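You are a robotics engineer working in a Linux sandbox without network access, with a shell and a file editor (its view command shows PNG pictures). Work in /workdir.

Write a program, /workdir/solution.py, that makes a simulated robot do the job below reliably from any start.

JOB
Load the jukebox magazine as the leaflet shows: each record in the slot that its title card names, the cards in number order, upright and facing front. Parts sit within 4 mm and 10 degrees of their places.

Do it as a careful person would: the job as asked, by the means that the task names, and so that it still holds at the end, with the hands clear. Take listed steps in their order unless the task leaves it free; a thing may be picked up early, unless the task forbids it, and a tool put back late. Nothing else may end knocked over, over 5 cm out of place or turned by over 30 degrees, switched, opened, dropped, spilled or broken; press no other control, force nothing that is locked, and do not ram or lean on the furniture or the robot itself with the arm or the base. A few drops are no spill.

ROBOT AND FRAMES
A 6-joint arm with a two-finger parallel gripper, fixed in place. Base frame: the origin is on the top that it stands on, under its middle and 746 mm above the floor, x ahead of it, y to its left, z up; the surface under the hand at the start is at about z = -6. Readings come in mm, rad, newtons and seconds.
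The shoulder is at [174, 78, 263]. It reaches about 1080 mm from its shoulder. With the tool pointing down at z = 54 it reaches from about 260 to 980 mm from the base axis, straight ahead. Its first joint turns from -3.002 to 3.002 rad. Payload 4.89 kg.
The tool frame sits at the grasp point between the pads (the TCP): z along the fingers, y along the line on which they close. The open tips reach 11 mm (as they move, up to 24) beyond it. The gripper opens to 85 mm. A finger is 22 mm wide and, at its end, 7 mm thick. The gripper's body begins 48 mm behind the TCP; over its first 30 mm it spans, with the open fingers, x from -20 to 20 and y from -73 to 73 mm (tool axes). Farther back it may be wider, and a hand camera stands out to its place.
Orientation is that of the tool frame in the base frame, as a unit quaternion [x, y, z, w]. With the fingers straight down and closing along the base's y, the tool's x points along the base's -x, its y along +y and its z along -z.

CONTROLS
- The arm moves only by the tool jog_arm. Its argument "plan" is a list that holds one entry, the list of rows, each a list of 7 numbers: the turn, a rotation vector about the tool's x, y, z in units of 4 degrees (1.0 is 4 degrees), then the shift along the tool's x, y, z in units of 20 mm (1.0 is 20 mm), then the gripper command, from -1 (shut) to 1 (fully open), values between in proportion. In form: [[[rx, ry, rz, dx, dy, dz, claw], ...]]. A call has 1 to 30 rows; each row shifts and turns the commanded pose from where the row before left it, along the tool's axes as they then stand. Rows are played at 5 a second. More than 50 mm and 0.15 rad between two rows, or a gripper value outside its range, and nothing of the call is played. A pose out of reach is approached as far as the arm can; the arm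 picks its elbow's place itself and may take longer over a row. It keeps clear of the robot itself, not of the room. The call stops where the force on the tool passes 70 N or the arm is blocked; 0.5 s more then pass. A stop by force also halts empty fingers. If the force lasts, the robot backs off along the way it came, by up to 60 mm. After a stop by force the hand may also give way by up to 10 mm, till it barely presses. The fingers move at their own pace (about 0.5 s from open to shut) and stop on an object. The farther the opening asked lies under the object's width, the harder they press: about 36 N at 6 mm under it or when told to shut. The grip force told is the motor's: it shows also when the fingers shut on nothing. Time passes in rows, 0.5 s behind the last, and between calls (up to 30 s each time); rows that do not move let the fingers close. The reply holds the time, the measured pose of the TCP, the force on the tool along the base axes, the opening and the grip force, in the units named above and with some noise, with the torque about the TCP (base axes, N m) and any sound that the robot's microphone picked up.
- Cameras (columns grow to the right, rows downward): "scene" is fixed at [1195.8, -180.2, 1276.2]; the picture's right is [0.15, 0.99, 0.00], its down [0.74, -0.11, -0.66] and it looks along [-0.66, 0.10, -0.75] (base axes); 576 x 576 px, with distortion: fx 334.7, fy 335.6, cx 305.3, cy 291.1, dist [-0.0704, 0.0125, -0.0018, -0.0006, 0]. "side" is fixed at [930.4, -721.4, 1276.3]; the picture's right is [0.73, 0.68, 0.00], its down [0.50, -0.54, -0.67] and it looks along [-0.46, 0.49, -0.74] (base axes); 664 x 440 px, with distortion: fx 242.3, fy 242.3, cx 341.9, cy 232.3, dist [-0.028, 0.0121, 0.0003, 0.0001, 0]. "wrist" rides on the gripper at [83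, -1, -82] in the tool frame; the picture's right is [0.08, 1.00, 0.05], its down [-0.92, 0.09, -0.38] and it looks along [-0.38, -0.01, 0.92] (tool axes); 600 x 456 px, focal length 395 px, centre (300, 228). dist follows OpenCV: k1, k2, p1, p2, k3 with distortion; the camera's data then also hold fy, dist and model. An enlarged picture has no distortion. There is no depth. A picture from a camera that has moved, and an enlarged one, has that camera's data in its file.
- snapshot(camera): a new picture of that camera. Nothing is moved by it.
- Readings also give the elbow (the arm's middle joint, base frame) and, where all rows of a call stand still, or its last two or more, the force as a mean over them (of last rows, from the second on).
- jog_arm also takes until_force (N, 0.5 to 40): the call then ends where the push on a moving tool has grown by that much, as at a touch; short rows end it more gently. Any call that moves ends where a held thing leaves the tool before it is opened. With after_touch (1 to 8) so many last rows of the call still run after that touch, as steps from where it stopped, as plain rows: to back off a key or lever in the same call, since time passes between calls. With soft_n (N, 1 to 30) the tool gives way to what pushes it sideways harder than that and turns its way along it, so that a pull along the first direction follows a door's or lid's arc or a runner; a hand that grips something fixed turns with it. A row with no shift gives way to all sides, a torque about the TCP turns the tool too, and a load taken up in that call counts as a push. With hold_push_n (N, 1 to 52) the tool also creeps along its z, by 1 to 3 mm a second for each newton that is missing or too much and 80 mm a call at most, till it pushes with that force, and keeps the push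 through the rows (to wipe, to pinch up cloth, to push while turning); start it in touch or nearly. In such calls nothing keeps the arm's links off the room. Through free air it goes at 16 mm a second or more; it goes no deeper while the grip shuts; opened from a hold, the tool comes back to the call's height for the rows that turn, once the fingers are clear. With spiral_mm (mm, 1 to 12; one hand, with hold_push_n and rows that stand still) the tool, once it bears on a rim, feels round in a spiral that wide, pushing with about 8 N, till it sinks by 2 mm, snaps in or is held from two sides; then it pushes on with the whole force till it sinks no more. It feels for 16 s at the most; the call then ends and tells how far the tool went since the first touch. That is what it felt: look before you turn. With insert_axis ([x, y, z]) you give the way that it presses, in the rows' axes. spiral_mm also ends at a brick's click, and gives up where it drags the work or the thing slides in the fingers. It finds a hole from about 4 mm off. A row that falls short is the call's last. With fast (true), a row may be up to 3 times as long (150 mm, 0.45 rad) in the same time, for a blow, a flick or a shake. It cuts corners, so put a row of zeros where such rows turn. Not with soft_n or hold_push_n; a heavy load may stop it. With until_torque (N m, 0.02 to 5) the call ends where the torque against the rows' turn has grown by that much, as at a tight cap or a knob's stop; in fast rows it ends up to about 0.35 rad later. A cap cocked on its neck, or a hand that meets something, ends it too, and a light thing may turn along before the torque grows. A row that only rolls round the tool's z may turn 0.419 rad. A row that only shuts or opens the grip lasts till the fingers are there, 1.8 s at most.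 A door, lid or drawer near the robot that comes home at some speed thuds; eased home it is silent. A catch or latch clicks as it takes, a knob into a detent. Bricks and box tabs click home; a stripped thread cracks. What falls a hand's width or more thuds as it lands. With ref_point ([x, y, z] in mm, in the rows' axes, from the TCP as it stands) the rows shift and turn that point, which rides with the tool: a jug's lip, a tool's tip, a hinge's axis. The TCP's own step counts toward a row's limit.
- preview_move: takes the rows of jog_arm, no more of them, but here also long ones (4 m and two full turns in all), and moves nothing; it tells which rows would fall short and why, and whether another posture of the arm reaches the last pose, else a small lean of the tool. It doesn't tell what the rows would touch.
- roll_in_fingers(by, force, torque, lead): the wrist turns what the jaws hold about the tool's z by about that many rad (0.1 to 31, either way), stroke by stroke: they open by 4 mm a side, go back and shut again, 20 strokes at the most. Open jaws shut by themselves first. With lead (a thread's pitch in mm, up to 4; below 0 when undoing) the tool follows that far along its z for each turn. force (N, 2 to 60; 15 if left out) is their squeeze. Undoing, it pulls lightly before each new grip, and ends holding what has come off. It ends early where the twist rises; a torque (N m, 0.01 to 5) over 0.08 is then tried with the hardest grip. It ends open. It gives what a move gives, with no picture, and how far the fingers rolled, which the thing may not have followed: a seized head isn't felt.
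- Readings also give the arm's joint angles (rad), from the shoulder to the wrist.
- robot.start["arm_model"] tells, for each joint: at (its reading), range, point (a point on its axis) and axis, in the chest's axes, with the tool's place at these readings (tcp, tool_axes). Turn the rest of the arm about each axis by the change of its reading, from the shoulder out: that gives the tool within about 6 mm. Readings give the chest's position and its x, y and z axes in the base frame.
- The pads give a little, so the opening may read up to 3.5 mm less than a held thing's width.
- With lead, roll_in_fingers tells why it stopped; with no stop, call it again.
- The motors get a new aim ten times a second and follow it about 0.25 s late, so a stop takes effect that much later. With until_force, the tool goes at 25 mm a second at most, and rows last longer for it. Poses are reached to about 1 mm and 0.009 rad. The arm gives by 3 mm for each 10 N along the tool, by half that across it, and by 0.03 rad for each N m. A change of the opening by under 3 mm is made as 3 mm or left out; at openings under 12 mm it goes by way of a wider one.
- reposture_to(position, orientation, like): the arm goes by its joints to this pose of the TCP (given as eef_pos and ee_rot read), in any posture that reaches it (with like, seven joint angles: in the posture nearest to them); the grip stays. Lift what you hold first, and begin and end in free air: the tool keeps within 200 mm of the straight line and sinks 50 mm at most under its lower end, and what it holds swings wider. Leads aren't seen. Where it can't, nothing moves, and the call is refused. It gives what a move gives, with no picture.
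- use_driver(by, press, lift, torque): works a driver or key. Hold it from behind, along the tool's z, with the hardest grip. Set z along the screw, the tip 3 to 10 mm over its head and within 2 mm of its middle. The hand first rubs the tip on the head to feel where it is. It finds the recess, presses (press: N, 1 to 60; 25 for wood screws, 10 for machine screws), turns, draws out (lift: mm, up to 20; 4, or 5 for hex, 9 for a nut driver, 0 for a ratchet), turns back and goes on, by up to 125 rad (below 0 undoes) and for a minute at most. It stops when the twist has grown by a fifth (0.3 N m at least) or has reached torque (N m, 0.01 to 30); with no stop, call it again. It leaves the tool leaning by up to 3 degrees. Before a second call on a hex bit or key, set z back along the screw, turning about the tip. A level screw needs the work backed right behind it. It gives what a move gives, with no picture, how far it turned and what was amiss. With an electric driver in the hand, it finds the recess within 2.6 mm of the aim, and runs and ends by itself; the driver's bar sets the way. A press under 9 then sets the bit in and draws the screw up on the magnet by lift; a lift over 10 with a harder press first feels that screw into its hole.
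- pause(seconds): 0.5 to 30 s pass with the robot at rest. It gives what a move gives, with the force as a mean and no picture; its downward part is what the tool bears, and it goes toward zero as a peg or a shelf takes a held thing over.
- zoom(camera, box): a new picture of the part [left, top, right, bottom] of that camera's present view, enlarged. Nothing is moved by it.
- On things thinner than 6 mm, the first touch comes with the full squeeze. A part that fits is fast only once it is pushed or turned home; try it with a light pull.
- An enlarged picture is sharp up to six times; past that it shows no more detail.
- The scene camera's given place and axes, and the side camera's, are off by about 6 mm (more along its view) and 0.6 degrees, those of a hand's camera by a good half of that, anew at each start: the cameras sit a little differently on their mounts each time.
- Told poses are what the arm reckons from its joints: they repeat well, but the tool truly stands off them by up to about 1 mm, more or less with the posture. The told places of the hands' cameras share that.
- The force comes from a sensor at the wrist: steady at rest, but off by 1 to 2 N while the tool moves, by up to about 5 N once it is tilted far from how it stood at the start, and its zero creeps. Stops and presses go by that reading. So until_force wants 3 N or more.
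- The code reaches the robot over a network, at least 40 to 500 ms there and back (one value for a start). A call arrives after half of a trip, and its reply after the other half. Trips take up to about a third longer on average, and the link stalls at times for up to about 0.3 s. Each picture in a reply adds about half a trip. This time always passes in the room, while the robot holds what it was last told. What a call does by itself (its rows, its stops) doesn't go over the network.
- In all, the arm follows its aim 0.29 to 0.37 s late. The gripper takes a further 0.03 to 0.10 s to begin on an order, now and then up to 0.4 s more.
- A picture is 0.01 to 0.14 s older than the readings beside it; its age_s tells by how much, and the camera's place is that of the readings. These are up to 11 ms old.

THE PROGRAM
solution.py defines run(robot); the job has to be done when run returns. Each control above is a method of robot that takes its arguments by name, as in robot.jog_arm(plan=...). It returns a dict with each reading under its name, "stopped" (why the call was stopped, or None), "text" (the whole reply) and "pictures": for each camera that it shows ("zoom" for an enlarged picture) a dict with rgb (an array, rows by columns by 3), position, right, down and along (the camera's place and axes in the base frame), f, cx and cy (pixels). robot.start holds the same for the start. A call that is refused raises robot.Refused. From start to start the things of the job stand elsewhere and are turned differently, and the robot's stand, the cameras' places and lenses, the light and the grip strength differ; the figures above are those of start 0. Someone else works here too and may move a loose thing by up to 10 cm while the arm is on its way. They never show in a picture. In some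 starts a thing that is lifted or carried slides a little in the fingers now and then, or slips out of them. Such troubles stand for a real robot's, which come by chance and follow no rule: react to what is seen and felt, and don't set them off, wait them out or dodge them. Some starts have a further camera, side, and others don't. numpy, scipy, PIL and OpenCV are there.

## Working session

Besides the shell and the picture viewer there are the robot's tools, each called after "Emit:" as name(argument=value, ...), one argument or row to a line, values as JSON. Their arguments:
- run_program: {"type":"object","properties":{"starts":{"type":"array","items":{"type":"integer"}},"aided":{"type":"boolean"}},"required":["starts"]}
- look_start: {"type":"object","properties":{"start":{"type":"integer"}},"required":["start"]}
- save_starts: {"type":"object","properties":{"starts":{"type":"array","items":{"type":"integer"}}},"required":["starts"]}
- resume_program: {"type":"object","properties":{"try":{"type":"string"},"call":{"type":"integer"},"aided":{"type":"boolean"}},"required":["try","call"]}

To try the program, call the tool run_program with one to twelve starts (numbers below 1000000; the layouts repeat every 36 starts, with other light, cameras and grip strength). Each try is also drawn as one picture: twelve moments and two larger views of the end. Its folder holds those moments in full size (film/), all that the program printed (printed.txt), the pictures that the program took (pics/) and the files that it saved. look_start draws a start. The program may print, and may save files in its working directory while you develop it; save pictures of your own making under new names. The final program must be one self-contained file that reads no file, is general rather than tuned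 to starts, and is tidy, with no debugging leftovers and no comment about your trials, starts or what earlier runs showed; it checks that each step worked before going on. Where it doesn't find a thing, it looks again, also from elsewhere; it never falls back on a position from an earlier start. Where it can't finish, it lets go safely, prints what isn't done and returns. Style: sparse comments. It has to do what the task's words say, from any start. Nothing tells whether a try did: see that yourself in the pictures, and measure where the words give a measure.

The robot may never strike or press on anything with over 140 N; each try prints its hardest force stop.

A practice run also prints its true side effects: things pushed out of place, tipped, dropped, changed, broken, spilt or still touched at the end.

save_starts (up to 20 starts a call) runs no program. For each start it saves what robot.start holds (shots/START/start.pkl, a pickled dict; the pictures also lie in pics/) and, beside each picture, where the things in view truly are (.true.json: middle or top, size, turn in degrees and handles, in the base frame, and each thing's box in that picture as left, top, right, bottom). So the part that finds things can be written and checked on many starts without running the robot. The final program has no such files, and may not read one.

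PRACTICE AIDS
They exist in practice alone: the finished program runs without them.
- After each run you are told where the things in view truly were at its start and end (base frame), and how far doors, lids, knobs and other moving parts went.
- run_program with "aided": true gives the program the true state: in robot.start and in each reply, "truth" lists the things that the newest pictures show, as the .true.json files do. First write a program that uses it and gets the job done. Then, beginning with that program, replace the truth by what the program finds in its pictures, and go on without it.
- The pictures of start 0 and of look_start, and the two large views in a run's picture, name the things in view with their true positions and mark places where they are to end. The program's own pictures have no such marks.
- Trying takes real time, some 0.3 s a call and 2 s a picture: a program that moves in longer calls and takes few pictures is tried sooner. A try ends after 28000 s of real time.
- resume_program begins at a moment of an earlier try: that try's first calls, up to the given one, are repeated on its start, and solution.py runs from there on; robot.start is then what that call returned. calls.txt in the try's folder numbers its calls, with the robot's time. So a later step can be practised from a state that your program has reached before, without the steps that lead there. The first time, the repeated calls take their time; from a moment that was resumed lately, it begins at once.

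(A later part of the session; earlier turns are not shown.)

Emit:
run_program(
  starts=[2019,2020,2021,2022,2023,2024,2025,2026,2027,2028,2029,2030],
)

```text
start 2019: the program ran to its end; ended at 731 s after 399 calls; force stops 0; side effects: none; picture: runs/031_start2019/film.png
truly, at the start (base frame, mm): red record middle [279.0, -755.0, 103.0], turned 85.0 degrees; red title card middle [321.0, -268.0, 23.0], turned 85.0 degrees; yellow record middle [404.0, -798.0, 103.0], turned 85.0 degrees; yellow title card middle [448.0, -167.0, 23.0], turned 85.0 degrees; green record middle [194.0, -726.0, 103.0], turned 85.0 degrees; green title card middle [380.0, -273.0, 23.0], turned 85.0 degrees; blue record middle [320.0, -769.0, 103.0], turned 85.0 degrees; blue title card middle [330.0, -157.0, 23.0], turned 85.0 degrees; orange record middle [362.0, -784.0, 103.0], turned -95.0 degrees; orange title card middle [389.0, -162.0, 23.0], turned 85.0 degrees; purple record middle [236.0, -741.0, 103.0], turned -95.0 degrees; purple title card middle [439.0, -278.0, 23.0], turned 85.0 degrees; record magazine middle [327.0, -493.0, 28.0], turned 80.0 degrees
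truly, at the end (base frame, mm): red record middle [258.0, -598.0, 103.0], turned -11.0 degrees; red title card middle [378.0, -599.0, 51.0], turned 80.0 degrees; yellow record middle [267.0, -547.0, 103.0], turned -11.0 degrees; yellow title card middle [397.0, -507.0, 51.0], turned 80.0 degrees; green record middle [272.0, -520.0, 103.0], turned -10.0 degrees; green title card middle [413.0, -413.0, 51.0], turned 80.0 degrees; blue record middle [281.0, -474.0, 103.0], turned -10.0 degrees; blue title card middle [420.0, -607.0, 25.0], turned 80.0 degrees; orange record middle [290.0, -421.0, 103.0], turned 169.0 degrees; orange title card middle [438.0, -514.0, 25.0], turned 80.0 degrees; purple record middle [300.0, -371.0, 103.0], turned 170.0 degrees; purple title card middle [457.0, -421.0, 25.0], turned 80.0 degrees; record magazine middle [327.0, -493.0, 28.0], turned 80.0 degrees

start 2020: the program ran to its end; ended at 603 s after 394 calls; force stops 0; side effects: none; picture: runs/031_start2020/film.png
truly, at the start (base frame, mm): red record middle [736.0, -356.0, 93.0], turned 133.0 degrees; red title card middle [401.0, 6.0, 19.0], turned 133.0 degrees; yellow record middle [845.0, -294.0, 93.0], turned 133.0 degrees; yellow title card middle [409.0, 157.0, 19.0], turned 133.0 degrees; green record middle [664.0, -396.0, 93.0], turned 133.0 degrees; green title card middle [441.0, 44.0, 19.0], turned 133.0 degrees; blue record middle [772.0, -335.0, 93.0], turned 133.0 degrees; blue title card middle [330.0, 82.0, 19.0], turned 133.0 degrees; orange record middle [700.0, -376.0, 93.0], turned 133.0 degrees; orange title card middle [370.0, 120.0, 19.0], turned 133.0 degrees; purple record middle [808.0, -315.0, 93.0], turned 133.0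 degrees; purple title card middle [481.0, 82.0, 19.0], turned 133.0 degrees; record magazine middle [576.0, -135.0, 24.0], turned 127.0 degrees; magazine leaflet middle [433.0, -356.0, 120.0], turned 135.0 degrees
truly, at the end (base frame, mm): red record middle [605.0, -249.0, 93.0], turned 37.0 degrees; red title card middle [682.0, -165.0, 45.0], turned 127.0 degrees; yellow record middle [576.0, -211.0, 93.0], turned 37.0 degrees; yellow title card middle [627.0, -96.0, 45.0], turned 127.0 degrees; green record middle [562.0, -192.0, 93.0], turned 37.0 degrees; green title card middle [574.0, -26.0, 45.0], turned 127.0 degrees; blue record middle [533.0, -154.0, 93.0], turned 37.0 degrees; blue title card middle [713.0, -142.0, 21.0], turned 127.0 degrees; orange record middle [503.0, -116.0, 93.0], turned 37.0 degrees; orange title card middle [661.0, -71.0, 21.0], turned 127.0 degrees; purple record middle [473.0, -76.0, 93.0], turned 37.0 degrees; purple title card middle [606.0, -2.0, 21.0], turned 127.0 degrees; record magazine middle [576.0, -135.0, 24.0], turned 127.0 degrees

start 2021: the program ran to its end; ended at 867 s after 502 calls; force stops 0; side effects: none; picture: runs/031_start2021/film.png
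truly, at the start (base frame, mm): red record middle [744.0, -330.0, 97.0], turned 133.0 degrees; red title card middle [408.0, 33.0, 24.0], turned 133.0 degrees; yellow record middle [849.0, -271.0, 97.0], turned 133.0 degrees; yellow title card middle [417.0, 181.0, 24.0], turned 133.0 degrees; green record middle [673.0, -370.0, 97.0], turned 133.0 degrees; green title card middle [447.0, 70.0, 24.0], turned 133.0 degrees; blue record middle [779.0, -310.0, 97.0], turned 133.0 degrees; blue title card middle [339.0, 107.0, 24.0], turned 133.0 degrees; orange record middle [708.0, -350.0, 97.0], turned 133.0 degrees; orange title card middle [378.0, 144.0, 24.0], turned 133.0 degrees; purple record middle [814.0, -291.0, 97.0], turned 133.0 degrees; purple title card middle [486.0, 107.0, 24.0], turned 133.0 degrees; record magazine middle [574.0, -121.0, 29.0], turned 133.0 degrees; magazine leaflet middle [323.0, -222.0, 133.0], turned 135.0 degrees
truly, at the end (base frame, mm): red record middle [614.0, -229.0, 97.0], turned 43.0 degrees; red title card middle [680.0, -141.0, 50.0], turned 133.0 degrees; yellow record middle [583.0, -195.0, 97.0], turned 43.0 degrees; yellow title card middle [622.0, -77.0, 50.0], turned 133.0 degrees; green record middle [566.0, -178.0, 97.0], turned 43.0 degrees; green title card middle [562.0, -16.0, 50.0], turned 133.0 degrees; blue record middle [535.0, -145.0, 97.0], turned 43.0 degrees; blue title card middle [708.0, -114.0, 26.0], turned 133.0 degrees; orange record middle [502.0, -109.0, 97.0], turned 43.0 degrees; orange title card middle [650.0, -51.0, 26.0], turned 133.0 degrees; purple record middle [469.0, -75.0, 97.0], turned 43.0 degrees; purple title card middle [591.0, 11.0, 26.0], turned 133.0 degrees; record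 magazine middle [574.0, -121.0, 29.0], turned 133.0 degrees; magazine leaflet middle [323.0, -222.0, 133.0], turned 135.0 degrees
red card: it slipped out of the fingers

start 2022: the program ran to its end; ended at 583 s after 394 calls; force stops 0; side effects: none; picture: runs/031_start2022/film.png
truly, at the start (base frame, mm): red record middle [677.0, -314.0, 103.0], turned 130.0 degrees; red title card middle [366.0, 65.0, 25.0], turned 130.0 degrees; yellow record middle [794.0, -257.0, 103.0], turned 130.0 degrees; yellow title card middle [384.0, 223.0, 25.0], turned 130.0 degrees; green record middle [600.0, -351.0, 103.0], turned 130.0 degrees; green title card middle [410.0, 102.0, 25.0], turned 130.0 degrees; blue record middle [716.0, -294.0, 103.0], turned 130.0 degrees; blue title card middle [296.0, 149.0, 25.0], turned 130.0 degrees; orange record middle [638.0, -332.0, 103.0], turned 130.0 degrees; orange title card middle [340.0, 186.0, 25.0], turned 130.0 degrees; purple record middle [755.0, -275.0, 103.0], turned 130.0 degrees; purple title card middle [454.0, 139.0, 25.0], turned 130.0 degrees; record magazine middle [525.0, -89.0, 30.0], turned 130.0 degrees; magazine leaflet middle [340.0, -270.0, 124.0], turned 127.0 degrees
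truly, at the end (base frame, mm): red record middle [561.0, -207.0, 103.0], turned 40.0 degrees; red title card middle [638.0, -115.0, 52.0], turned 130.0 degrees; yellow record middle [530.0, -170.0, 103.0], turned 40.0 degrees; yellow title card middle [577.0, -46.0, 52.0], turned 130.0 degrees; green record middle [513.0, -150.0, 103.0], turned 40.0 degrees; green title card middle [518.0, 25.0, 52.0], turned 130.0 degrees; blue record middle [480.0, -110.0, 103.0], turned 40.0 degrees; blue title card middle [669.0, -90.0, 27.0], turned 130.0 degrees; orange record middle [448.0, -72.0, 103.0], turned 40.0 degrees; orange title card middle [609.0, -18.0, 27.0], turned 130.0 degrees; purple record middle [417.0, -34.0, 103.0], turned 40.0 degrees; purple title card middle [552.0, 53.0, 27.0], turned 130.0 degrees; record magazine middle [525.0, -89.0, 30.0], turned 130.0 degrees

start 2023: the program ran to its end; ended at 766 s after 393 calls; force stops 0; side effects: none; picture: runs/031_start2023/film.png
truly, at the start (base frame, mm): red record middle [782.0, -378.0, 100.0], turned 133.0 degrees; red title card middle [450.0, -13.0, 26.0], turned 133.0 degrees; yellow record middle [891.0, -317.0, 100.0], turned 133.0 degrees; yellow title card middle [460.0, 138.0, 26.0], turned 133.0 degrees; green record middle [711.0, -417.0, 100.0], turned 133.0 degrees; green title card middle [491.0, 25.0, 26.0], turned 133.0 degrees; blue record middle [819.0, -357.0, 100.0], turned 133.0 degrees; blue title card middle [380.0, 63.0, 26.0], turned 133.0 degrees; orange record middle [747.0, -397.0, 100.0], turned 133.0 degrees; orange title card middle [420.0, 101.0, 26.0], turned 133.0 degrees; purple record middle [855.0, -337.0, 100.0], turned 133.0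 degrees; purple title card middle [531.0, 62.0, 26.0], turned 133.0 degrees; record magazine middle [613.0, -158.0, 31.0], turned 119.0 degrees; magazine leaflet middle [359.0, -322.0, 131.0], turned 126.0 degrees
truly, at the end (base frame, mm): red record middle [625.0, -274.0, 100.0], turned 29.0 degrees; red title card middle [712.0, -204.0, 52.0], turned 119.0 degrees; yellow record middle [603.0, -234.0, 100.0], turned 29.0 degrees; yellow title card middle [671.0, -127.0, 52.0], turned 119.0 degrees; green record middle [589.0, -209.0, 100.0], turned 29.0 degrees; green title card middle [628.0, -50.0, 52.0], turned 119.0 degrees; blue record middle [567.0, -169.0, 100.0], turned 29.0 degrees; blue title card middle [749.0, -184.0, 28.0], turned 119.0 degrees; orange record middle [545.0, -129.0, 100.0], turned 29.0 degrees; orange title card middle [705.0, -108.0, 28.0], turned 119.0 degrees; purple record middle [521.0, -85.0, 100.0], turned 29.0 degrees; purple title card middle [664.0, -30.0, 28.0], turned 119.0 degrees; record magazine middle [613.0, -158.0, 31.0], turned 119.0 degrees

start 2024: the program ran to its end; ended at 1288 s after 753 calls; force stops 0; side effects: none; picture: runs/031_start2024/film.png
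truly, at the start (base frame, mm): red record middle [809.0, 156.0, 88.0], turned 176.0 degrees; red title card middle [313.0, 193.0, 19.0], turned 176.0 degrees; yellow record middle [843.0, 265.0, 88.0], turned 176.0 degrees; yellow title card middle [223.0, 301.0, 19.0], turned 176.0 degrees; green record middle [786.0, 83.0, 88.0], turned 176.0 degrees; green title card middle [316.0, 244.0, 19.0], turned 176.0 degrees; blue record middle [820.0, 192.0, 88.0], turned 176.0 degrees; blue title card middle [217.0, 199.0, 19.0], turned 176.0 degrees; orange record middle [797.0, 119.0, 88.0], turned 176.0 degrees; orange title card middle [220.0, 250.0, 19.0], turned 176.0 degrees; purple record middle [832.0, 228.0, 88.0], turned 176.0 degrees; purple title card middle [319.0, 295.0, 19.0], turned 176.0 degrees; record magazine middle [548.0, 207.0, 24.0], turned 168.0 degrees
truly, at the end (base frame, mm): red record middle [638.0, 145.0, 88.0], turned 78.0 degrees; red title card middle [641.0, 251.0, 43.0], turned 168.0 degrees; yellow record middle [594.0, 154.0, 88.0], turned 78.0 degrees; yellow title card middle [561.0, 266.0, 43.0], turned 168.0 degrees; green record middle [573.0, 158.0, 88.0], turned 78.0 degrees; green title card middle [481.0, 284.0, 43.0], turned 168.0 degrees; blue record middle [529.0, 168.0, 88.0], turned 78.0 degrees; blue title card middle [648.0, 285.0, 21.0], turned 168.0 degrees; orange record middle [483.0, 177.0, 88.0], turned 78.0 degrees; orange title card middle [569.0, 302.0, 21.0], turned 168.0 degrees; purple record middle [440.0, 187.0, 88.0], turned 78.0 degrees; purple title card middle [489.0, 319.0, 21.0], turned 168.0 degrees; record magazine middle [548.0, 207.0, 24.0], turned 168.0 degrees
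blue card: it slipped out of the fingers
blue card: it slipped out of the fingers
blue card: it had shifted in the fingers
orange card: it slipped out of the fingers

start 2025: the program ran to its end; ended at 658 s after 394 calls; force stops 0; side effects: none; picture: runs/031_start2025/film.png
truly, at the start (base frame, mm): red record middle [791.0, -348.0, 94.0], turned 134.0 degrees; red title card middle [451.0, 12.0, 22.0], turned 134.0 degrees; yellow record middle [896.0, -287.0, 94.0], turned 134.0 degrees; yellow title card middle [458.0, 159.0, 22.0], turned 134.0 degrees; green record middle [721.0, -388.0, 94.0], turned 134.0 degrees; green title card middle [490.0, 49.0, 22.0], turned 134.0 degrees; blue record middle [826.0, -328.0, 94.0], turned 134.0 degrees; blue title card middle [381.0, 84.0, 22.0], turned 134.0 degrees; orange record middle [755.0, -369.0, 94.0], turned 134.0 degrees; orange title card middle [419.0, 122.0, 22.0], turned 134.0 degrees; purple record middle [860.0, -308.0, 94.0], turned 134.0 degrees; purple title card middle [528.0, 86.0, 22.0], turned 134.0 degrees; magazine leaflet middle [331.0, -228.0, 137.0], turned 141.0 degrees; record magazine middle [610.0, -127.0, 27.0], turned 139.0 degrees
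truly, at the end (base frame, mm): red record middle [662.0, -231.0, 94.0], turned 49.0 degrees; red title card middle [718.0, -134.0, 47.0], turned 139.0 degrees; yellow record middle [627.0, -200.0, 94.0], turned 49.0 degrees; yellow title card middle [652.0, -79.0, 47.0], turned 139.0 degrees; green record middle [607.0, -183.0, 94.0], turned 49.0 degrees; green title card middle [588.0, -23.0, 47.0], turned 139.0 degrees; blue record middle [572.0, -152.0, 94.0], turned 49.0 degrees; blue title card middle [743.0, -105.0, 24.0], turned 139.0 degrees; orange record middle [537.0, -122.0, 94.0], turned 49.0 degrees; orange title card middle [678.0, -50.0, 24.0], turned 139.0 degrees; purple record middle [502.0, -91.0, 94.0], turned 49.0 degrees; purple title card middle [614.0, 7.0, 24.0], turned 139.0 degrees; record magazine middle [610.0, -127.0, 27.0], turned 139.0 degrees

start 2026: the program ran to its end; ended at 1247 s after 739 calls; force stops 0; side effects: none; picture: runs/031_start2026/film.png
truly, at the start (base frame, mm): red record middle [351.0, -768.0, 102.0], turned -91.0 degrees; red title card middle [327.0, -264.0, 27.0], turned 89.0 degrees; yellow record middle [432.0, -790.0, 102.0], turned 89.0 degrees; yellow title card middle [440.0, -162.0, 27.0], turned 89.0 degrees; green record middle [232.0, -735.0, 102.0], turned 89.0 degrees; green title card middle [382.0, -266.0, 27.0], turned 89.0 degrees; blue record middle [311.0, -757.0, 102.0], turned -91.0 degrees; blue title card middle [329.0, -160.0, 27.0], turned 89.0 degrees; orange record middle [272.0, -746.0, 102.0], turned 89.0 degrees; orange title card middle [384.0, -161.0, 27.0], turned 89.0 degrees; purple record middle [391.0, -779.0, 102.0], turned 89.0 degrees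; purple title card middle [437.0, -267.0, 27.0], turned 89.0 degrees; magazine leaflet middle [68.0, -466.0, 139.0], turned 80.0 degrees
truly, at the end (base frame, mm): red record middle [296.0, -703.0, 49.0], turned -108.0 degrees; red title card middle [415.0, -565.0, 53.0], turned 93.0 degrees; yellow record middle [302.0, -544.0, 102.0], turned 3.0 degrees; yellow title card middle [410.0, -476.0, 53.0], turned 93.0 degrees; green record middle [301.0, -519.0, 102.0], turned 3.0 degrees; green title card middle [407.0, -388.0, 53.0], turned 93.0 degrees; blue record middle [298.0, -469.0, 102.0], turned -177.0 degrees; blue title card middle [457.0, -563.0, 29.0], turned 93.0 degrees; orange record middle [296.0, -424.0, 102.0], turned 3.0 degrees; orange title card middle [450.0, -474.0, 29.0], turned 93.0 degrees; purple record middle [293.0, -373.0, 102.0], turned 3.0 degrees; purple title card middle [446.0, -385.0, 29.0], turned 93.0 degrees; record magazine middle [344.0, -479.0, 32.0], turned 93.0 degrees
red record: it slipped out of the fingers
red record: the fingers did not close on it
red record: it stands in neither the rack nor the magazine
blue record: it is no longer where it was
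orange record: the arm did not get there (stopped in row 8: the force on the tool changed by as much as was asked; the commanded pose now lies on the row's line, as far along as the tool got)
red card: it had shifted in the fingers
green card: it slipped out of the fingers
green card: it slipped out of the fingers
red record: it stands in neither the rack nor the magazine
Not done: the red record is not in its place

start 2027: the program ran to its end; ended at 775 s after 450 calls; force stops 0; side effects: none; picture: runs/031_start2027/film.png
truly, at the start (base frame, mm): red record middle [348.0, -759.0, 105.0], turned 96.0 degrees; red title card middle [298.0, -272.0, 26.0], turned 96.0 degrees; yellow record middle [480.0, -777.0, 105.0], turned 96.0 degrees; yellow title card middle [402.0, -149.0, 26.0], turned 96.0 degrees; green record middle [262.0, -747.0, 105.0], turned 96.0 degrees; green title card middle [356.0, -266.0, 26.0], turned 96.0 degrees; blue record middle [393.0, -765.0, 105.0], turned 96.0 degrees; blue title card middle [286.0, -162.0, 26.0], turned 96.0 degrees; orange record middle [305.0, -753.0, 105.0], turned 96.0 degrees; orange title card middle [344.0, -155.0, 26.0], turned 96.0 degrees; purple record middle [436.0, -771.0, 105.0], turned 96.0 degrees; purple title card middle [415.0, -259.0, 26.0], turned 96.0 degrees; record magazine middle [351.0, -490.0, 31.0], turned 87.0 degrees; magazine leaflet middle [45.0, -488.0, 137.0], turned 105.0 degrees
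truly, at the end (base frame, mm): red record middle [297.0, -602.0, 105.0], turned -3.0 degrees; red title card middle [418.0, -586.0, 53.0], turned 87.0 degrees; yellow record middle [299.0, -552.0, 105.0], turned -3.0 degrees; yellow title card middle [422.0, -493.0, 53.0], turned 87.0 degrees; green record middle [300.0, -526.0, 105.0], turned -3.0 degrees; green title card middle [426.0, -400.0, 53.0], turned 88.0 degrees; blue record middle [303.0, -474.0, 105.0], turned -3.0 degrees; blue title card middle [460.0, -589.0, 28.0], turned 87.0 degrees; orange record middle [305.0, -423.0, 105.0], turned -3.0 degrees; orange title card middle [463.0, -495.0, 28.0], turned 87.0 degrees; purple record middle [307.0, -372.0, 105.0], turned -3.0 degrees; purple title card middle [467.0, -401.0, 28.0], turned 87.0 degrees; record magazine middle [351.0, -490.0, 31.0], turned 87.0 degrees
blue card: it had shifted in the fingers

start 2028: the program ran to its end; ended at 658 s after 404 calls; force stops 0; side effects: none; picture: runs/031_start2028/film.png
truly, at the start (base frame, mm): red record middle [368.0, -750.0, 109.0], turned 94.0 degrees; red title card middle [337.0, -262.0, 29.0], turned 94.0 degrees; yellow record middle [281.0, -735.0, 109.0], turned -86.0 degrees; yellow title card middle [447.0, -143.0, 29.0], turned 94.0 degrees; green record middle [499.0, -773.0, 109.0], turned -86.0 degrees; green title card middle [396.0, -258.0, 29.0], turned 94.0 degrees; blue record middle [412.0, -758.0, 109.0], turned 94.0 degrees; blue title card middle [329.0, -151.0, 29.0], turned 94.0 degrees; orange record middle [324.0, -742.0, 109.0], turned 94.0 degrees; orange title card middle [388.0, -147.0, 29.0], turned 94.0 degrees; purple record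 middle [455.0, -766.0, 109.0], turned 94.0 degrees; purple title card middle [454.0, -254.0, 29.0], turned 94.0 degrees; magazine leaflet middle [54.0, -541.0, 125.0], turned 96.0 degrees
truly, at the end (base frame, mm): red record middle [324.0, -596.0, 108.0], turned 3.0 degrees; red title card middle [443.0, -566.0, 57.0], turned 93.0 degrees; yellow record middle [321.0, -544.0, 108.0], turned -177.0 degrees; yellow title card middle [438.0, -474.0, 57.0], turned 93.0 degrees; green record middle [320.0, -519.0, 108.0], turned -177.0 degrees; green title card middle [431.0, -379.0, 57.0], turned 93.0 degrees; blue record middle [317.0, -467.0, 109.0], turned 3.0 degrees; blue title card middle [484.0, -565.0, 31.0], turned 93.0 degrees; orange record middle [314.0, -415.0, 109.0], turned 3.0 degrees; orange title card middle [480.0, -471.0, 31.0], turned 93.0 degrees; purple record middle [311.0, -364.0, 109.0], turned 3.0 degrees; purple title card middle [473.0, -377.0, 31.0], turned 93.0 degrees; record magazine middle [366.0, -477.0, 34.0], turned 93.0 degrees

start 2029: the program ran to its end; ended at 580 s after 403 calls; force stops 0; side effects: none; picture: runs/031_start2029/film.png
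truly, at the start (base frame, mm): red record middle [285.0, -823.0, 90.0], turned 89.0 degrees; red title card middle [298.0, -326.0, 20.0], turned 89.0 degrees; yellow record middle [397.0, -852.0, 90.0], turned 89.0 degrees; yellow title card middle [402.0, -230.0, 20.0], turned 89.0 degrees; green record middle [210.0, -803.0, 90.0], turned 89.0 degrees; green title card middle [350.0, -327.0, 20.0], turned 89.0 degrees; blue record middle [322.0, -832.0, 90.0], turned 89.0 degrees; blue title card middle [299.0, -229.0, 20.0], turned 89.0 degrees; orange record middle [247.0, -813.0, 90.0], turned 89.0 degrees; orange title card middle [351.0, -229.0, 20.0], turned 89.0 degrees; purple record middle [359.0, -842.0, 90.0], turned 89.0 degrees; purple title card middle [401.0, -328.0, 20.0], turned 89.0 degrees; magazine leaflet middle [14.0, -632.0, 122.0], turned 78.0 degrees
truly, at the end (base frame, mm): red record middle [291.0, -662.0, 90.0], turned 11.0 degrees; red title card middle [391.0, -625.0, 44.0], turned 101.0 degrees; yellow record middle [283.0, -621.0, 90.0], turned 11.0 degrees; yellow title card middle [374.0, -543.0, 45.0], turned 101.0 degrees; green record middle [278.0, -597.0, 90.0], turned 11.0 degrees; green title card middle [358.0, -463.0, 45.0], turned 101.0 degrees; blue record middle [270.0, -554.0, 90.0], turned 11.0 degrees; blue title card middle [426.0, -619.0, 22.0], turned 101.0 degrees; orange record middle [261.0, -510.0, 90.0], turned 11.0 degrees; orange title card middle [411.0, -537.0, 22.0], turned 101.0 degrees; purple record middle [253.0, -464.0, 90.0], turned 11.0 degrees; purple title card middle [395.0, -456.0, 22.0], turned 101.0 degrees; record magazine middle [314.0, -555.0, 25.0], turned 101.0 degrees

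start 2030: the program ran to its end; ended at 617 s after 396 calls; force stops 0; side effects: none; picture: runs/031_start2030/film.png
truly, at the start (base frame, mm): red record middle [738.0, -437.0, 102.0], turned 128.0 degrees; red title card middle [438.0, -50.0, 22.0], turned 128.0 degrees; yellow record middle [859.0, -382.0, 102.0], turned 128.0 degrees; yellow title card middle [463.0, 111.0, 22.0], turned 128.0 degrees; green record middle [657.0, -473.0, 102.0], turned 128.0 degrees; green title card middle [485.0, -14.0, 22.0], turned 128.0 degrees; blue record middle [778.0, -418.0, 102.0], turned 128.0 degrees; blue title card middle [369.0, 38.0, 22.0], turned 128.0 degrees; orange record middle [698.0, -454.0, 102.0], turned 128.0 degrees; orange title card middle [416.0, 74.0, 22.0], turned 128.0 degrees; purple record middle [818.0, -401.0, 102.0], turned 128.0 degrees; purple title card middle [532.0, 23.0, 22.0], turned 128.0 degrees; record magazine middle [604.0, -205.0, 27.0], turned 120.0 degrees
truly, at the end (base frame, mm): red record middle [619.0, -329.0, 102.0], turned 30.0 degrees; red title card middle [712.0, -252.0, 50.0], turned 120.0 degrees; yellow record middle [595.0, -288.0, 102.0], turned 30.0 degrees; yellow title card middle [665.0, -171.0, 50.0], turned 120.0 degrees; green record middle [581.0, -263.0, 102.0], turned 30.0 degrees; green title card middle [618.0, -88.0, 50.0], turned 120.0 degrees; blue record middle [556.0, -221.0, 102.0], turned 30.0 degrees; blue title card middle [751.0, -229.0, 24.0], turned 120.0 degrees; orange record middle [529.0, -175.0, 102.0], turned 30.0 degrees; orange title card middle [703.0, -148.0, 24.0], turned 120.0 degrees; purple record middle [502.0, -129.0, 102.0], turned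 30.0 degrees; purple title card middle [654.0, -67.0, 24.0], turned 120.0 degrees; record magazine middle [604.0, -205.0, 27.0], turned 120.0 degrees
```

```bash
cd /workdir && ls runs | tail -30 && ls runs/031_start2026 && cat runs/031_start2026/printed.txt && ls runs/031_start2026/pics | head -80 && cat dev/score.py
```

```text
028_start102
028_start103
028_start104
028_start105
028_start106
028_start107
028_start108
028_start109
028_start110
029_start29
029_start3
029_start30
029_start31
029_start33
029_start35
030_start30
030_start31
030_start5
031_start2019
031_start2020
031_start2021
031_start2022
031_start2023
031_start2024
031_start2025
031_start2026
031_start2027
031_start2028
031_start2029
031_start2030
calls.txt
film
film.png
pics
printed.txt
solution.py
red record: it slipped out of the fingers
red record: the fingers did not close on it
red record: it stands in neither the rack nor the magazine
blue record: it is no longer where it was
orange record: the arm did not get there (stopped in row 8: the force on the tool changed by as much as was asked; the commanded pose now lies on the row's line, as far along as the tool got)
red card: it had shifted in the fingers
green card: it slipped out of the fingers
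green card: it slipped out of the fingers
red record: it stands in neither the rack nor the magazine
Not done: the red record is not in its place
000_scene.json
000_scene.png
000_side.json
000_side.png
000_wrist.json
000_wrist.png
006_zoom.json
006_zoom.png
010_zoom.json
010_zoom.png
014_zoom.json
014_zoom.png
018_zoom.json
018_zoom.png
022_zoom.json
022_zoom.png
032_zoom.json
032_zoom.png
036_zoom.json
036_zoom.png
039_zoom.json
039_zoom.png
043_zoom.json
043_zoom.png
046_zoom.json
046_zoom.png
052_zoom.json
052_zoom.png
066_zoom.json
066_zoom.png
069_zoom.json
069_zoom.png
074_zoom.json
074_zoom.png
077_zoom.json
077_zoom.png
081_zoom.json
081_zoom.png
085_zoom.json
085_zoom.png
088_zoom.json
088_zoom.png
092_zoom.json
092_zoom.png
097_zoom.json
097_zoom.png
109_zoom.json
109_zoom.png
112_zoom.json
112_zoom.png
116_zoom.json
116_zoom.png
119_zoom.json
119_zoom.png
123_zoom.json
123_zoom.png
126_zoom.json
126_zoom.png
130_zoom.json
130_zoom.png
133_zoom.json
133_zoom.png
137_zoom.json
137_zoom.png
141_zoom.json
141_zoom.png
149_zoom.json
149_zoom.png
162_zoom.json
162_zoom.png
167_zoom.json
167_zoom.png
175_zoom.json
175_zoom.png
187_zoom.json
187_zoom.png
192_zoom.json
192_zoom.png
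198_zoom.json
198_zoom.png
"""score.py < lines 'start magx magy magz yaw ; 12 x (x y z yaw)' : distance of each part from its place"""
import sys, numpy as np
from scipy.optimize import least_squares
sys.path.insert(0,'/workdir'); import solution as S
N=[1,3,4,6,8,10]
model=np.array([p for n,q in zip(N,S.POCKETS) for p in (S.MARKS[n-1]+[0,85.8,S.RECORD_HEIGHT],q)],float)+[0,-40.2,28.3]
for l in sys.stdin:
    v=np.array(l.split(),float); st,m,P=v[0],v[-4:],v[1:-4].reshape(12,4)
    def res(x): return (P[:,:3]-m[:3])@S.about_z(np.radians(m[3]+x[0]))-x[1]*model
    x=least_squares(lambda x:res(x).ravel(),[0,1],bounds=([-.5,.9],[.5,1.1])).x; d=np.linalg.norm(res(x),axis=1)
    yaw=abs((P[:,3]+[90,0]*6-m[3]+180)%360-180)
    print(int(st),'scale %.3f records %.1f cards %.1f mm, yaw %d'%(x[1],d[::2].max(),d[1::2].max(),yaw.max()), res(x)[d.argmax()].round(1))
```

```bash
cd /workdir && cat src/q_job.py
```

```text
TRIES = 16
ROUNDS = 3


class RecordLoader:
    def __init__(self, site):
        self.site, self.arm, self.eyes = site, site.arm, site.eyes
        self.parts, self.locate, self.check = site.records, site.locate_record, site.check_record

    @staticmethod
    def grasp(frame):
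        lean, radius = 0.35, RECORD_RADIUS - 32 / frame.scale
        return face_grasp(frame, radius * np.sin(lean), radius * np.cos(lean), lean)

    def fetch(self, record):
        arm, grasp = self.arm, self.grasp(record.frame)
        arm.open(24 if abs(self.site.magazine.local(grasp.origin)[0]) > 130 else 12)
        arm.fly(grasp + -90 * grasp.axes[:, 2])
        rim = self.eyes.picture().sample(record.frame(RECORD_TOP.points[28:50, None] + grid(0, np.arange(-3, 3.1, 0.5), 0)))
        if likeness(rim, record.colour).max(1).mean() < 0.4:
            raise Trouble('it is no longer where it was')
        arm.move(grasp + -42 * grasp.axes[:, 2])
        arm.move(grasp, step=5, until_force=8)
        arm.take(2.0)

    def lift(self, record, *onward):
        """Lifts the record over the others, and carries it on at that height."""
        arm, seat = self.arm, self.site.seat(record)
        height = self.grasp(seat).origin[2] + 2 * RECORD_RADIUS * seat.scale + 45
        start = [arm.aim + rise * UP for rise in (10, 25, 45, 70) if arm.aim.origin[2] + rise < height]
        arm.move(*start, *(pose.at_height(height) for pose in (arm.aim, *onward)), step=40)

    def put(self, frame):
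        arm, seat = self.arm, self.grasp(frame)
        arm.move(seat.at_height(arm.aim.origin[2]), seat + 100 * UP, step=30)
        arm.travel(seat + 25 * UP, step=4, until_force=5)
        if not arm.lower(seat, 42):
            raise Trouble('it does not go into the slot')
        arm.open(9)
        arm.move(arm.aim + -45 * seat.axes[:, 2], step=15)

    def insert(self, record):
        site, magazine = self.site, self.site.magazine
        self.lift(record, Frame(magazine(record.place.origin[0] / 2, -30, 0), tool_axes(magazine.yaw - np.pi / 2, 0.05)))
        if not site.follow_magazine(self.eyes.picture(magazine.origin, 260)):
            site.refind_magazine(490)
        self.put(site.seat(record))

    def put_away(self, record):
        self.lift(record)
        self.put(record.home)


# A way to take a card: the tool's pose, the way it comes in, the opening before and after, and
# for a grasp by the faces its grip (place along the card, lean, depth).
Grasp = namedtuple('Grasp', 'pose way opening width grip', defaults=(0, 0, None))
Slide = namedtuple('Slide', 'merit pose way length pushed')
DEPTH = 16
OTHER_GRIPS = [(x, lean, depth) for depth in (DEPTH, 10, 6) for lean in (0, -0.35, 0.35, -0.7, 0.7, -1.05, 1.05)
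               for x in (-13, 13, -26, 26)]


def grip_pose(frame, grip):
    x, lean, depth = grip
    return face_grasp(frame, x, CARD[2] / 2 - depth / frame.scale, lean)


def by_faces(frame, grips, openings=(20, 10)):
    poses = [(grip_pose(frame, grip), grip) for grip in grips]
    return [Grasp(pose, pose.axes[:, 2], opening, CARD[1], grip) for opening in openings for pose, grip in poses]


def by_edges(frame, x, lean, spare, ease=0.0):
    """Fingertips beside the long edges of a card whose y points down; ease lets the hand stay more upright than the card."""
    slope = np.clip(np.arcsin(frame.axes[2, 2]), -ease, ease)
    level, width = frame.turned(np.pi / 2 - slope, 0, 0), frame.scale * (CARD[2] * np.cos(slope) + CARD[1] * abs(slope))
    axes = level.axes @ tool_axes(0, lean)
    corner = level(x, 0, CARD[1] / 2 - CARD[2] / 2 * abs(np.sin(slope)))
    pose = Frame(corner - axes @ [11 * np.sign(lean), 0, tip_reach(width + spare)], axes)
    return Grasp(pose, -level.axes[:, 2], width + spare, width, None)


def lying(frame):
    return [flip for flip in flipped(frame) if flip.axes[2, 1] < -0.4]


def any_grasps(frame):
    choices = product((0.15, 0.35), (12, 6), (0, -0.45), (0, 16, -16, 32, -32), lying(frame))
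    grasps = [by_edges(flip, x, lean, spare, ease) for ease, spare, lean, x, flip in choices]
    return grasps + [grasp for flip in flipped(frame) for grasp in by_faces(flip, OTHER_GRIPS)]


def sliding_poses(frame, way):
    """Poses of the shut fingers for sliding a card this way, and whether they are behind its edge or on its face."""
    normal, slope = frame.axes[:, 1], downhill(frame)
    along = way * abs(normal[2]) - UP * (way @ slope)
    edge = frame.origin - frame.scale * along / np.max(2 * abs(along @ frame.axes) / CARD + 1e-9)
    for lean, quarter in product((0, 0.3), (1, 3, 0, 2)):
        axes = Rot.from_rotvec(lean * np.cross(UP, way)).as_matrix() @ tool_axes(heading(way) + quarter * np.pi / 2)
        tip = TIP * axes[:, 2] - abs(axes[2, :2]) @ [11, 6.5] * UP
        for depth in (5, 2, -1):
            pose = Frame(edge - depth * UP - tip, axes)
            while clearance(hand_boxes(pose + -4 * UP, 0), card_box(frame)) < 4:
                pose += -way
            yield pose, True
        yield Frame(frame.origin + 8 * slope + (3 + 10 * np.linalg.norm(slope)) * UP - tip, axes), False


class CardLoader:
    def __init__(self, site):
        self.site, self.arm, self.eyes = site, site.arm, site.eyes
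        self.parts, self.locate, self.check = site.cards, site.locate_card, site.check_card
        self.bench, self.in_vain = None, []

    def vacant(self, frame, card):
        return clearance(card_box(frame), np.vstack([card_box(other.frame) for other in self.parts if other is not card])) > 0

    def free_bench(self, card):
        """The frame of a card that stands on a bare part of the table."""
        holder, things = self.site.holder, self.site.obstacles(card)[1:]
        frames = [Frame(holder(x, y, CARD[2] / 2), holder.axes, holder.scale) for x, y in [(0, -190), (-40, -260), (-160, -240)]]
        return max(frames, key=lambda frame: min(30, round(clearance(card_box(frame), things))))

    def grips(self, card):
        """Grips with which the hand, which is wider than the rails, comes down between two records."""
        seat, records = self.site.seat(card), np.vstack([record_boxes(self.site.seat(record)) for record in self.site.records])
        grips = [(x, lean, DEPTH) for lean in sorted(np.arange(-8, 5) * 0.05, key=abs) for x in (CARD[0] / 6, -CARD[0] / 6)]
        room = {grip: min(6, clearance(hand_boxes(grip_pose(seat, grip), 10), records)) for grip in grips}
        return [grip for grip in sorted(grips, key=room.get, reverse=True) if room[grip] > max(room.values()) - 2]

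    def room(self, grasp, obstacles):
        if grasp.pose.axes[2, 2] > -0.05 or abs(wrap(grasp.pose.yaw - self.arm.easy_head(grasp.pose))) > 2.8:
            return -99
        bodies = [self.arm.body(grasp.pose + -back * grasp.way, grasp.opening) for back in (0, 15, 45)]
        return clearance(np.vstack(bodies), obstacles)

    def failures(self, pose):
        return sum(np.linalg.norm(pose.origin - other.origin) < 18 and np.linalg.norm(pose.axes - other.axes) < 0.7
                   for other in self.in_vain)

    def choose(self, card, grasps):
        """The first of the grasps with ample room, else the one with the most; None if none will do."""
        obstacles = self.site.obstacles(card)
        rooms = [min(3, round(self.room(grasp, obstacles))) for grasp in grasps]
        for i in sorted(range(len(grasps)), key=lambda i: -rooms[i])[:40]:
            pose, way = grasps[i][:2]
            if rooms[i] >= 1 and self.arm.reaches(pose + -45 * way, pose + 5 * way):
                return grasps[i]
        return None

    def glide(self, card, goal):
        """Goes over to a pose no higher than the hand, and the card if it is held, must."""
        arm, obstacles = self.arm, self.site.obstacles(card)

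        def free(pose):
            held = [card_box(card.frame.carried(arm.pose, pose))] if arm.held_width else []
            return clearance(np.vstack([arm.body(pose, arm.width), *held]), obstacles) > 12

        for height in goal.origin[2] + np.arange(0, 300, 15):
            stops = arm.aim.at_height(max(height, arm.aim.origin[2])), goal.at_height(height)
            if all(map(free, arm.path(stops, 20)[0][len(arm.path(stops[:1], 20)[0]) - 1:])):
                break
        start = arm.pose
        try:
            if not arm.travel(*stops, goal, step=20 if arm.held_width else 35):
                arm.move(goal, step=5, until_force=8)
        finally:
            if arm.held_width:
                card.frame = card.frame.carried(start, arm.pose)

    def grab(self, card, grasps):
        """Takes the card in one of these ways; tells whether any had room."""
        grasps = [grasp for grasp in grasps if grasp.pose.axes[2, 2] < -0.5 and not self.failures(grasp.pose)]
        arm, grasp = self.arm, self.choose(card, grasps)
        if grasp is None:
            return False
        self.in_vain.append(grasp.pose)
        arm.open(grasp.opening)
        self.glide(card, grasp.pose + -45 * grasp.way)
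        rim = card.frame(grid(np.arange(-38, 39, 4), np.arange(-3, 3.1, 0.5), [18, -18]))
        if likeness(self.eyes.picture().sample(rim), card.colour).max((1, 2)).mean() < 0.55:
            raise Trouble('it is no longer where it was')
        arm.move(grasp.pose + -(grasp.grip[2] + 4 if grasp.grip else 6) * grasp.way, step=5, until_force=8)
        arm.travel(grasp.pose + (0 if grasp.grip else 6) * grasp.way, step=4 if grasp.grip else 1.5, until_force=5)
        if (arm.pose.origin - grasp.pose.origin) @ grasp.way < (-3 if grasp.grip else 0):
            raise Trouble('a finger came down on something')
        arm.take(grasp.width)
        card.grip, self.in_vain = grasp.grip, []
        card.frame += grasp.pose.axes[:, 1] * grasp.pose.local(arm.pose.origin)[1]
        return True

    def fetch(self, card):
        """Takes the card upright, or brings a fallen card one step nearer to that."""
        if not self.vacant(self.site.seat(card), card):
            raise Lost('another card is in its pocket')
        frame, grips, self.bench = card.frame, self.grips(card), self.free_bench(card)
        self.arm.fly(Frame(frame.at_height(self.site.magazine(0, 0, 200)[2]).origin, tool_axes(self.bench.yaw, -0.2)))
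        ends = flipped(frame)[1:2] if card.printed else lying(frame)
        if card.printed and (self.grab(card, by_faces(frame, grips, (20,))) or self.grab(card, by_faces(frame, OTHER_GRIPS))):
            if card.grip not in grips or frame.axes[2, 2] < 0.97:
                self.regrip(card)
        elif self.grab(card, [by_edges(end, 26, 0, 12, 0.15) for end in ends if frame.origin[2] < self.site.table + 2]):
            self.stand(card)
        elif self.grab(card, any_grasps(frame)):
            self.lay(card)
        else:
            self.slide(card)

    def set_down(self, card, frames):
        """Lets the held card go at the first of these places that has room."""
        arm = self.arm
        put = self.choose(card, [Grasp(arm.pose.carried(card.frame, frame) + 5 * UP, -UP, arm.width + 12) for frame in frames])
        if put is None:
            raise Trouble('there is no room to set it down')
        self.glide(card, put.pose + 25 * UP)
        arm.settle()
        start = arm.pose
        arm.travel(put.pose + -3.5 * UP, step=2, until_force=4)
        card.frame = card.frame.carried(start, arm.pose)
        arm.open(put.opening)
        arm.travel(arm.aim + -35 * arm.aim.axes[:, 2], step=7)
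        arm.move(Frame(arm.aim.origin + 110 * UP, tool_axes(put.pose.yaw, arm.coordinates(put.pose)[4] / 3.5)))

    def lay(self, card):
        """Lays the held card on the bare table, or lets it tip over there, face up if the hand allows."""
        frames = [self.bench.turned(0, 0, yaw).turned(*tilt * np.array(axis)).turned(side * np.pi / 2, 0, 0)
                  for side in (-1, 1) for yaw in (0, np.pi) for tilt in (0, 0.5, 1.0, 1.36)
                  for axis in ([1, 0, 0], [-1, 0, 0], [0, 1, 0], [0, -1, 0])]
        self.set_down(card, [frame.at_height(self.site.table + half_height(frame)) for frame in frames])

    def stand(self, card):
        """Stands a card that is held by its edges on end in a free pocket or slot, where its faces can be taken."""
        magazine, holder = self.site.magazine, self.site.holder
        places = [(magazine, x + 12, y, z - CARD[2] / 2) for x, y, z in POCKETS[:2:-1]]
        places += [(holder, x, y, 7.7) for x, y in HOLDER_SLOTS]
        feet = [Frame(thing(*place), thing.axes, thing.scale).turned(-0.12, 0, 0) for thing, *place in places]
        frames = [Frame(foot(0, 0, CARD[0] / 2), foot.axes, foot.scale).turned(0, np.pi / 2, 0) for foot in feet]
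        self.set_down(card, [flip for frame in frames if self.vacant(frame, card) for flip in flipped(frame)])

    def slides(self, card):
        """Ways to slide the card off what it leans on, or to where the fingers fit beside it."""
        frame, obstacles = min(flipped(card.frame), key=lambda flip: flip.axes[2, 1]), self.site.obstacles(card)
        slope, wedged = np.linalg.norm(downhill(frame)), min(0, clearance(card_box(frame, 2), obstacles)) - 1
        ways = [(thing.yaw + quarter * np.pi / 2, 30) for thing in (self.site.holder, self.site.magazine) for quarter in range(4)]
        for yaw, least in ways + [(heading(downhill(frame)), 10)] * int(slope > 0.2):
            way, merits = about_z(yaw)[:, 0], {}
            for length in range(0, 200, 10):
                there = frame + length * way
                if clearance(card_box(there, 2), obstacles) < wedged:
                    break
                room = max(clearance(card_box(there), obstacles[1:]) - 30,
                           *(self.room(by_edges(there + 3 * UP, x, 0, 24, 0.35), obstacles) for x in (-16, 16)))
                merits[length] = (min(room, 3) - length / 200 if room > 0 else length / 200 - 9) - least / 4
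                if room >= 3 and length >= 40:
                    break
            for pose, pushed in sliding_poses(frame, way):
                depth = (frame.origin - pose(0, 0, TIP))[2]
                worth = 7 * pushed - 20 * self.failures(Frame(pose.origin, yaw)) - pose.axes[2, 2] + depth / 30
                room = min(5, self.room(Grasp(pose, -UP), obstacles))
                for length, merit in merits.items():
                    room = min(room, self.room(Grasp(pose + (length + 4) * way, -UP), obstacles))
                    if room < 1:
                        break
                    if length >= least:
                        yield Slide(merit + worth + room / 50, pose, way, length, pushed)

    def slide(self, card):
        """Pushes the card by its edge or draws it under a fingertip, a little downhill so that it comes to lie flat."""
        arm, slide = self.arm, max(self.slides(card), key=lambda slide: slide.merit, default=None)
        if slide is None:
            raise Lost('the fingers cannot get at it')
        _, pose, way, length, pushed = slide
        across = np.cross(UP, way)
        aside = across * np.clip(25 * across @ downhill(card.frame), -7, 7)
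        self.in_vain.append(Frame(pose.origin, heading(way)))
        arm.open(0)
        self.glide(card, pose + 45 * UP)
        arm.travel(pose + 10 * UP, step=4, until_force=5)
        if pushed:
            arm.travel(pose + -4 * UP, step=1.5, until_force=4)
            start = arm.aim + 0.5 * UP
            arm.travel(start, start + aside + (length + 4) * way, step=4, until_force=10)
        else:
            start, stops = arm.touch(pose + -25 * UP), np.r_[0:min(length, 20), min(length, 20):length:10j]
            arm.travel(*(start + stop * way + min(stop / 20, 1) * aside for stop in stops), until_force=20, hold_push_n=8)
            arm.aim = arm.pose
        card.frame += (arm.pose.origin - start.origin) * [1, 1, 0]

    def end_offset(self, view, card, frame):
        """How far the card's end on the camera's side is from that of this frame, along and across the card."""
        corner = min(grid(CARD[0] / 2 - 1, 0, [-CARD[2] / 2, CARD[2] / 2]), key=lambda corner: view.project(frame(corner))[1])
        xs, ys = np.arange(-14, 14, 0.2), np.arange(-6, 6.1, 0.2)
        colours, own = tint(np.nan_to_num(view.sample(frame(corner + grid(xs, ys, 0))))), tint(card.colour)
        colours = colours @ unit(own - own.mean())
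        colours = np.maximum(colours - np.percentile(colours, 30, axis=1, keepdims=True), 0)
        amount = ndimage.gaussian_filter1d(colours.sum(1), 1.5)
        end = np.cumprod(amount > amount.min() + 0.15 * max(np.ptp(amount), 10 * np.ptp(own))).sum()
        profile = colours[max(end - 20, 0):end + 1].sum(0) ** 2 + 1e-9
        return np.array([xs[end], profile @ ys / profile.sum(), 0])

    def regrip(self, card):
        """Stands the card on the table, which levels it, and shifts the loosened fingers to the right grip."""
        arm, stand = self.arm, grip_pose(self.bench, card.grip)
        self.glide(card, stand + 28 * UP)
        arm.touch(stand + -8 * UP, 12)
        arm.open(8)
        arm.travel(stand, step=3, until_force=8)
        along = self.end_offset(self.eyes.picture(), card, self.bench)[0]
        card.grip, card.frame = self.grips(card)[0], self.bench + along * self.bench.axes[:, 0]
        arm.move(grip_pose(card.frame, card.grip), step=4, until_force=8)
        arm.take(CARD[1])

    def insert(self, card):
        site, arm, magazine = self.site, self.arm, self.site.magazine
        height = grip_pose(self.bench.at_height(site.holder(0, 0, 85)[2]), card.grip).origin[2]
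        axes = tool_axes(magazine.yaw, card.grip[1])
        out = Frame(magazine(magazine.local(arm.aim.origin)[0], -125, 0), axes)
        station = Frame(magazine(10, -125, 0), tool_axes(magazine.yaw, 0, 0.27))
        arm.move(arm.aim + 8 * UP, arm.aim + 20 * UP, *(pose.at_height(height) for pose in (arm.aim, out, station)), step=35)
        if not site.follow_magazine(self.eyes.picture()):
            site.refind_magazine()
            station = Frame(site.magazine(0, -125, 310), axes)
            arm.move(station, station.at_height(height))
        hover = grip_pose(site.seat(card), card.grip).at_height(height)
        before = hover + -50 * site.magazine.axes[:, 1]
        arm.move(before, hover, step=25)
        view = self.eyes.picture()
        site.follow_magazine(view)
        seat = grip_pose(site.seat(card), card.grip)
        offset = self.end_offset(view, card, site.seat(card).carried(seat, arm.pose))
        if abs(offset[0]) < 4:
            seat += site.magazine.axes @ (offset * [-0.6, -1, 0])
            arm.travel(seat + 15 * UP, step=4, until_force=5)
            if arm.lower(seat, 3.5):
                # On its way out the front finger tips the card against the pocket's back wall.
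                arm.open(9)
                arm.move(*(arm.aim + site.magazine.axes @ [0, y, z] for y, z in [(1, 8), (5.5, 10), (5.5, 24)]), step=5)
                return
        arm.move(hover, before, step=20)
        card.frame = site.seat(card).carried(seat, arm.pose)
        self.regrip(card)
        raise Trouble('it had shifted in the fingers')

    put_away = lay


def load(loader, part):
    """Works on a part until it is seen in its place; tells whether it had to be handled."""
    arm, handled = loader.arm, False
    for _ in range(TRIES):
        try:
            if part.done:
                loader.check(part)
            if not (part.done or part.known or arm.held_width):
                loader.locate(part)
            part.known = False
            if not (part.done or arm.held_width):
                handled = True
                loader.fetch(part)
            if arm.held_width > 10:
                loader.put_away(part)
            elif arm.held_width:
                loader.insert(part)
                loader.check(part)
            if part.done:
                break
        except Lost as trouble:
            print(f'{part.name}: {trouble}')
            break
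        except (Trouble, ValueError, arm.robot.Refused) as trouble:
            print(f'{part.name}: {trouble}')
            if isinstance(trouble, Slip):
                part.frame += (arm.pose.origin - part.frame.origin) * [1, 1, 0]
            if not arm.held_width:
                arm.withdraw()
    if arm.held_width:
        loader.put_away(part)
    return handled


def run(robot):
    site = Site(robot)
    try:
        site.survey()
        steps = [(loader, part) for loader in (RecordLoader(site), CardLoader(site)) for part in loader.parts]
        for _ in range(ROUNDS):
            if not any([load(loader, part) for loader, part in steps]):
                break
    except (Trouble, ValueError, robot.Refused) as trouble:
        print(f'The job is not finished: {trouble}')
    for part in site.records + site.cards:
        if not part.done:
            print(f'Not done: the {part.name} is not in its place')
    try:
        site.stand_clear()
    except (Trouble, robot.Refused) as trouble:
        print(f'The hand is not clear: {trouble}')
```

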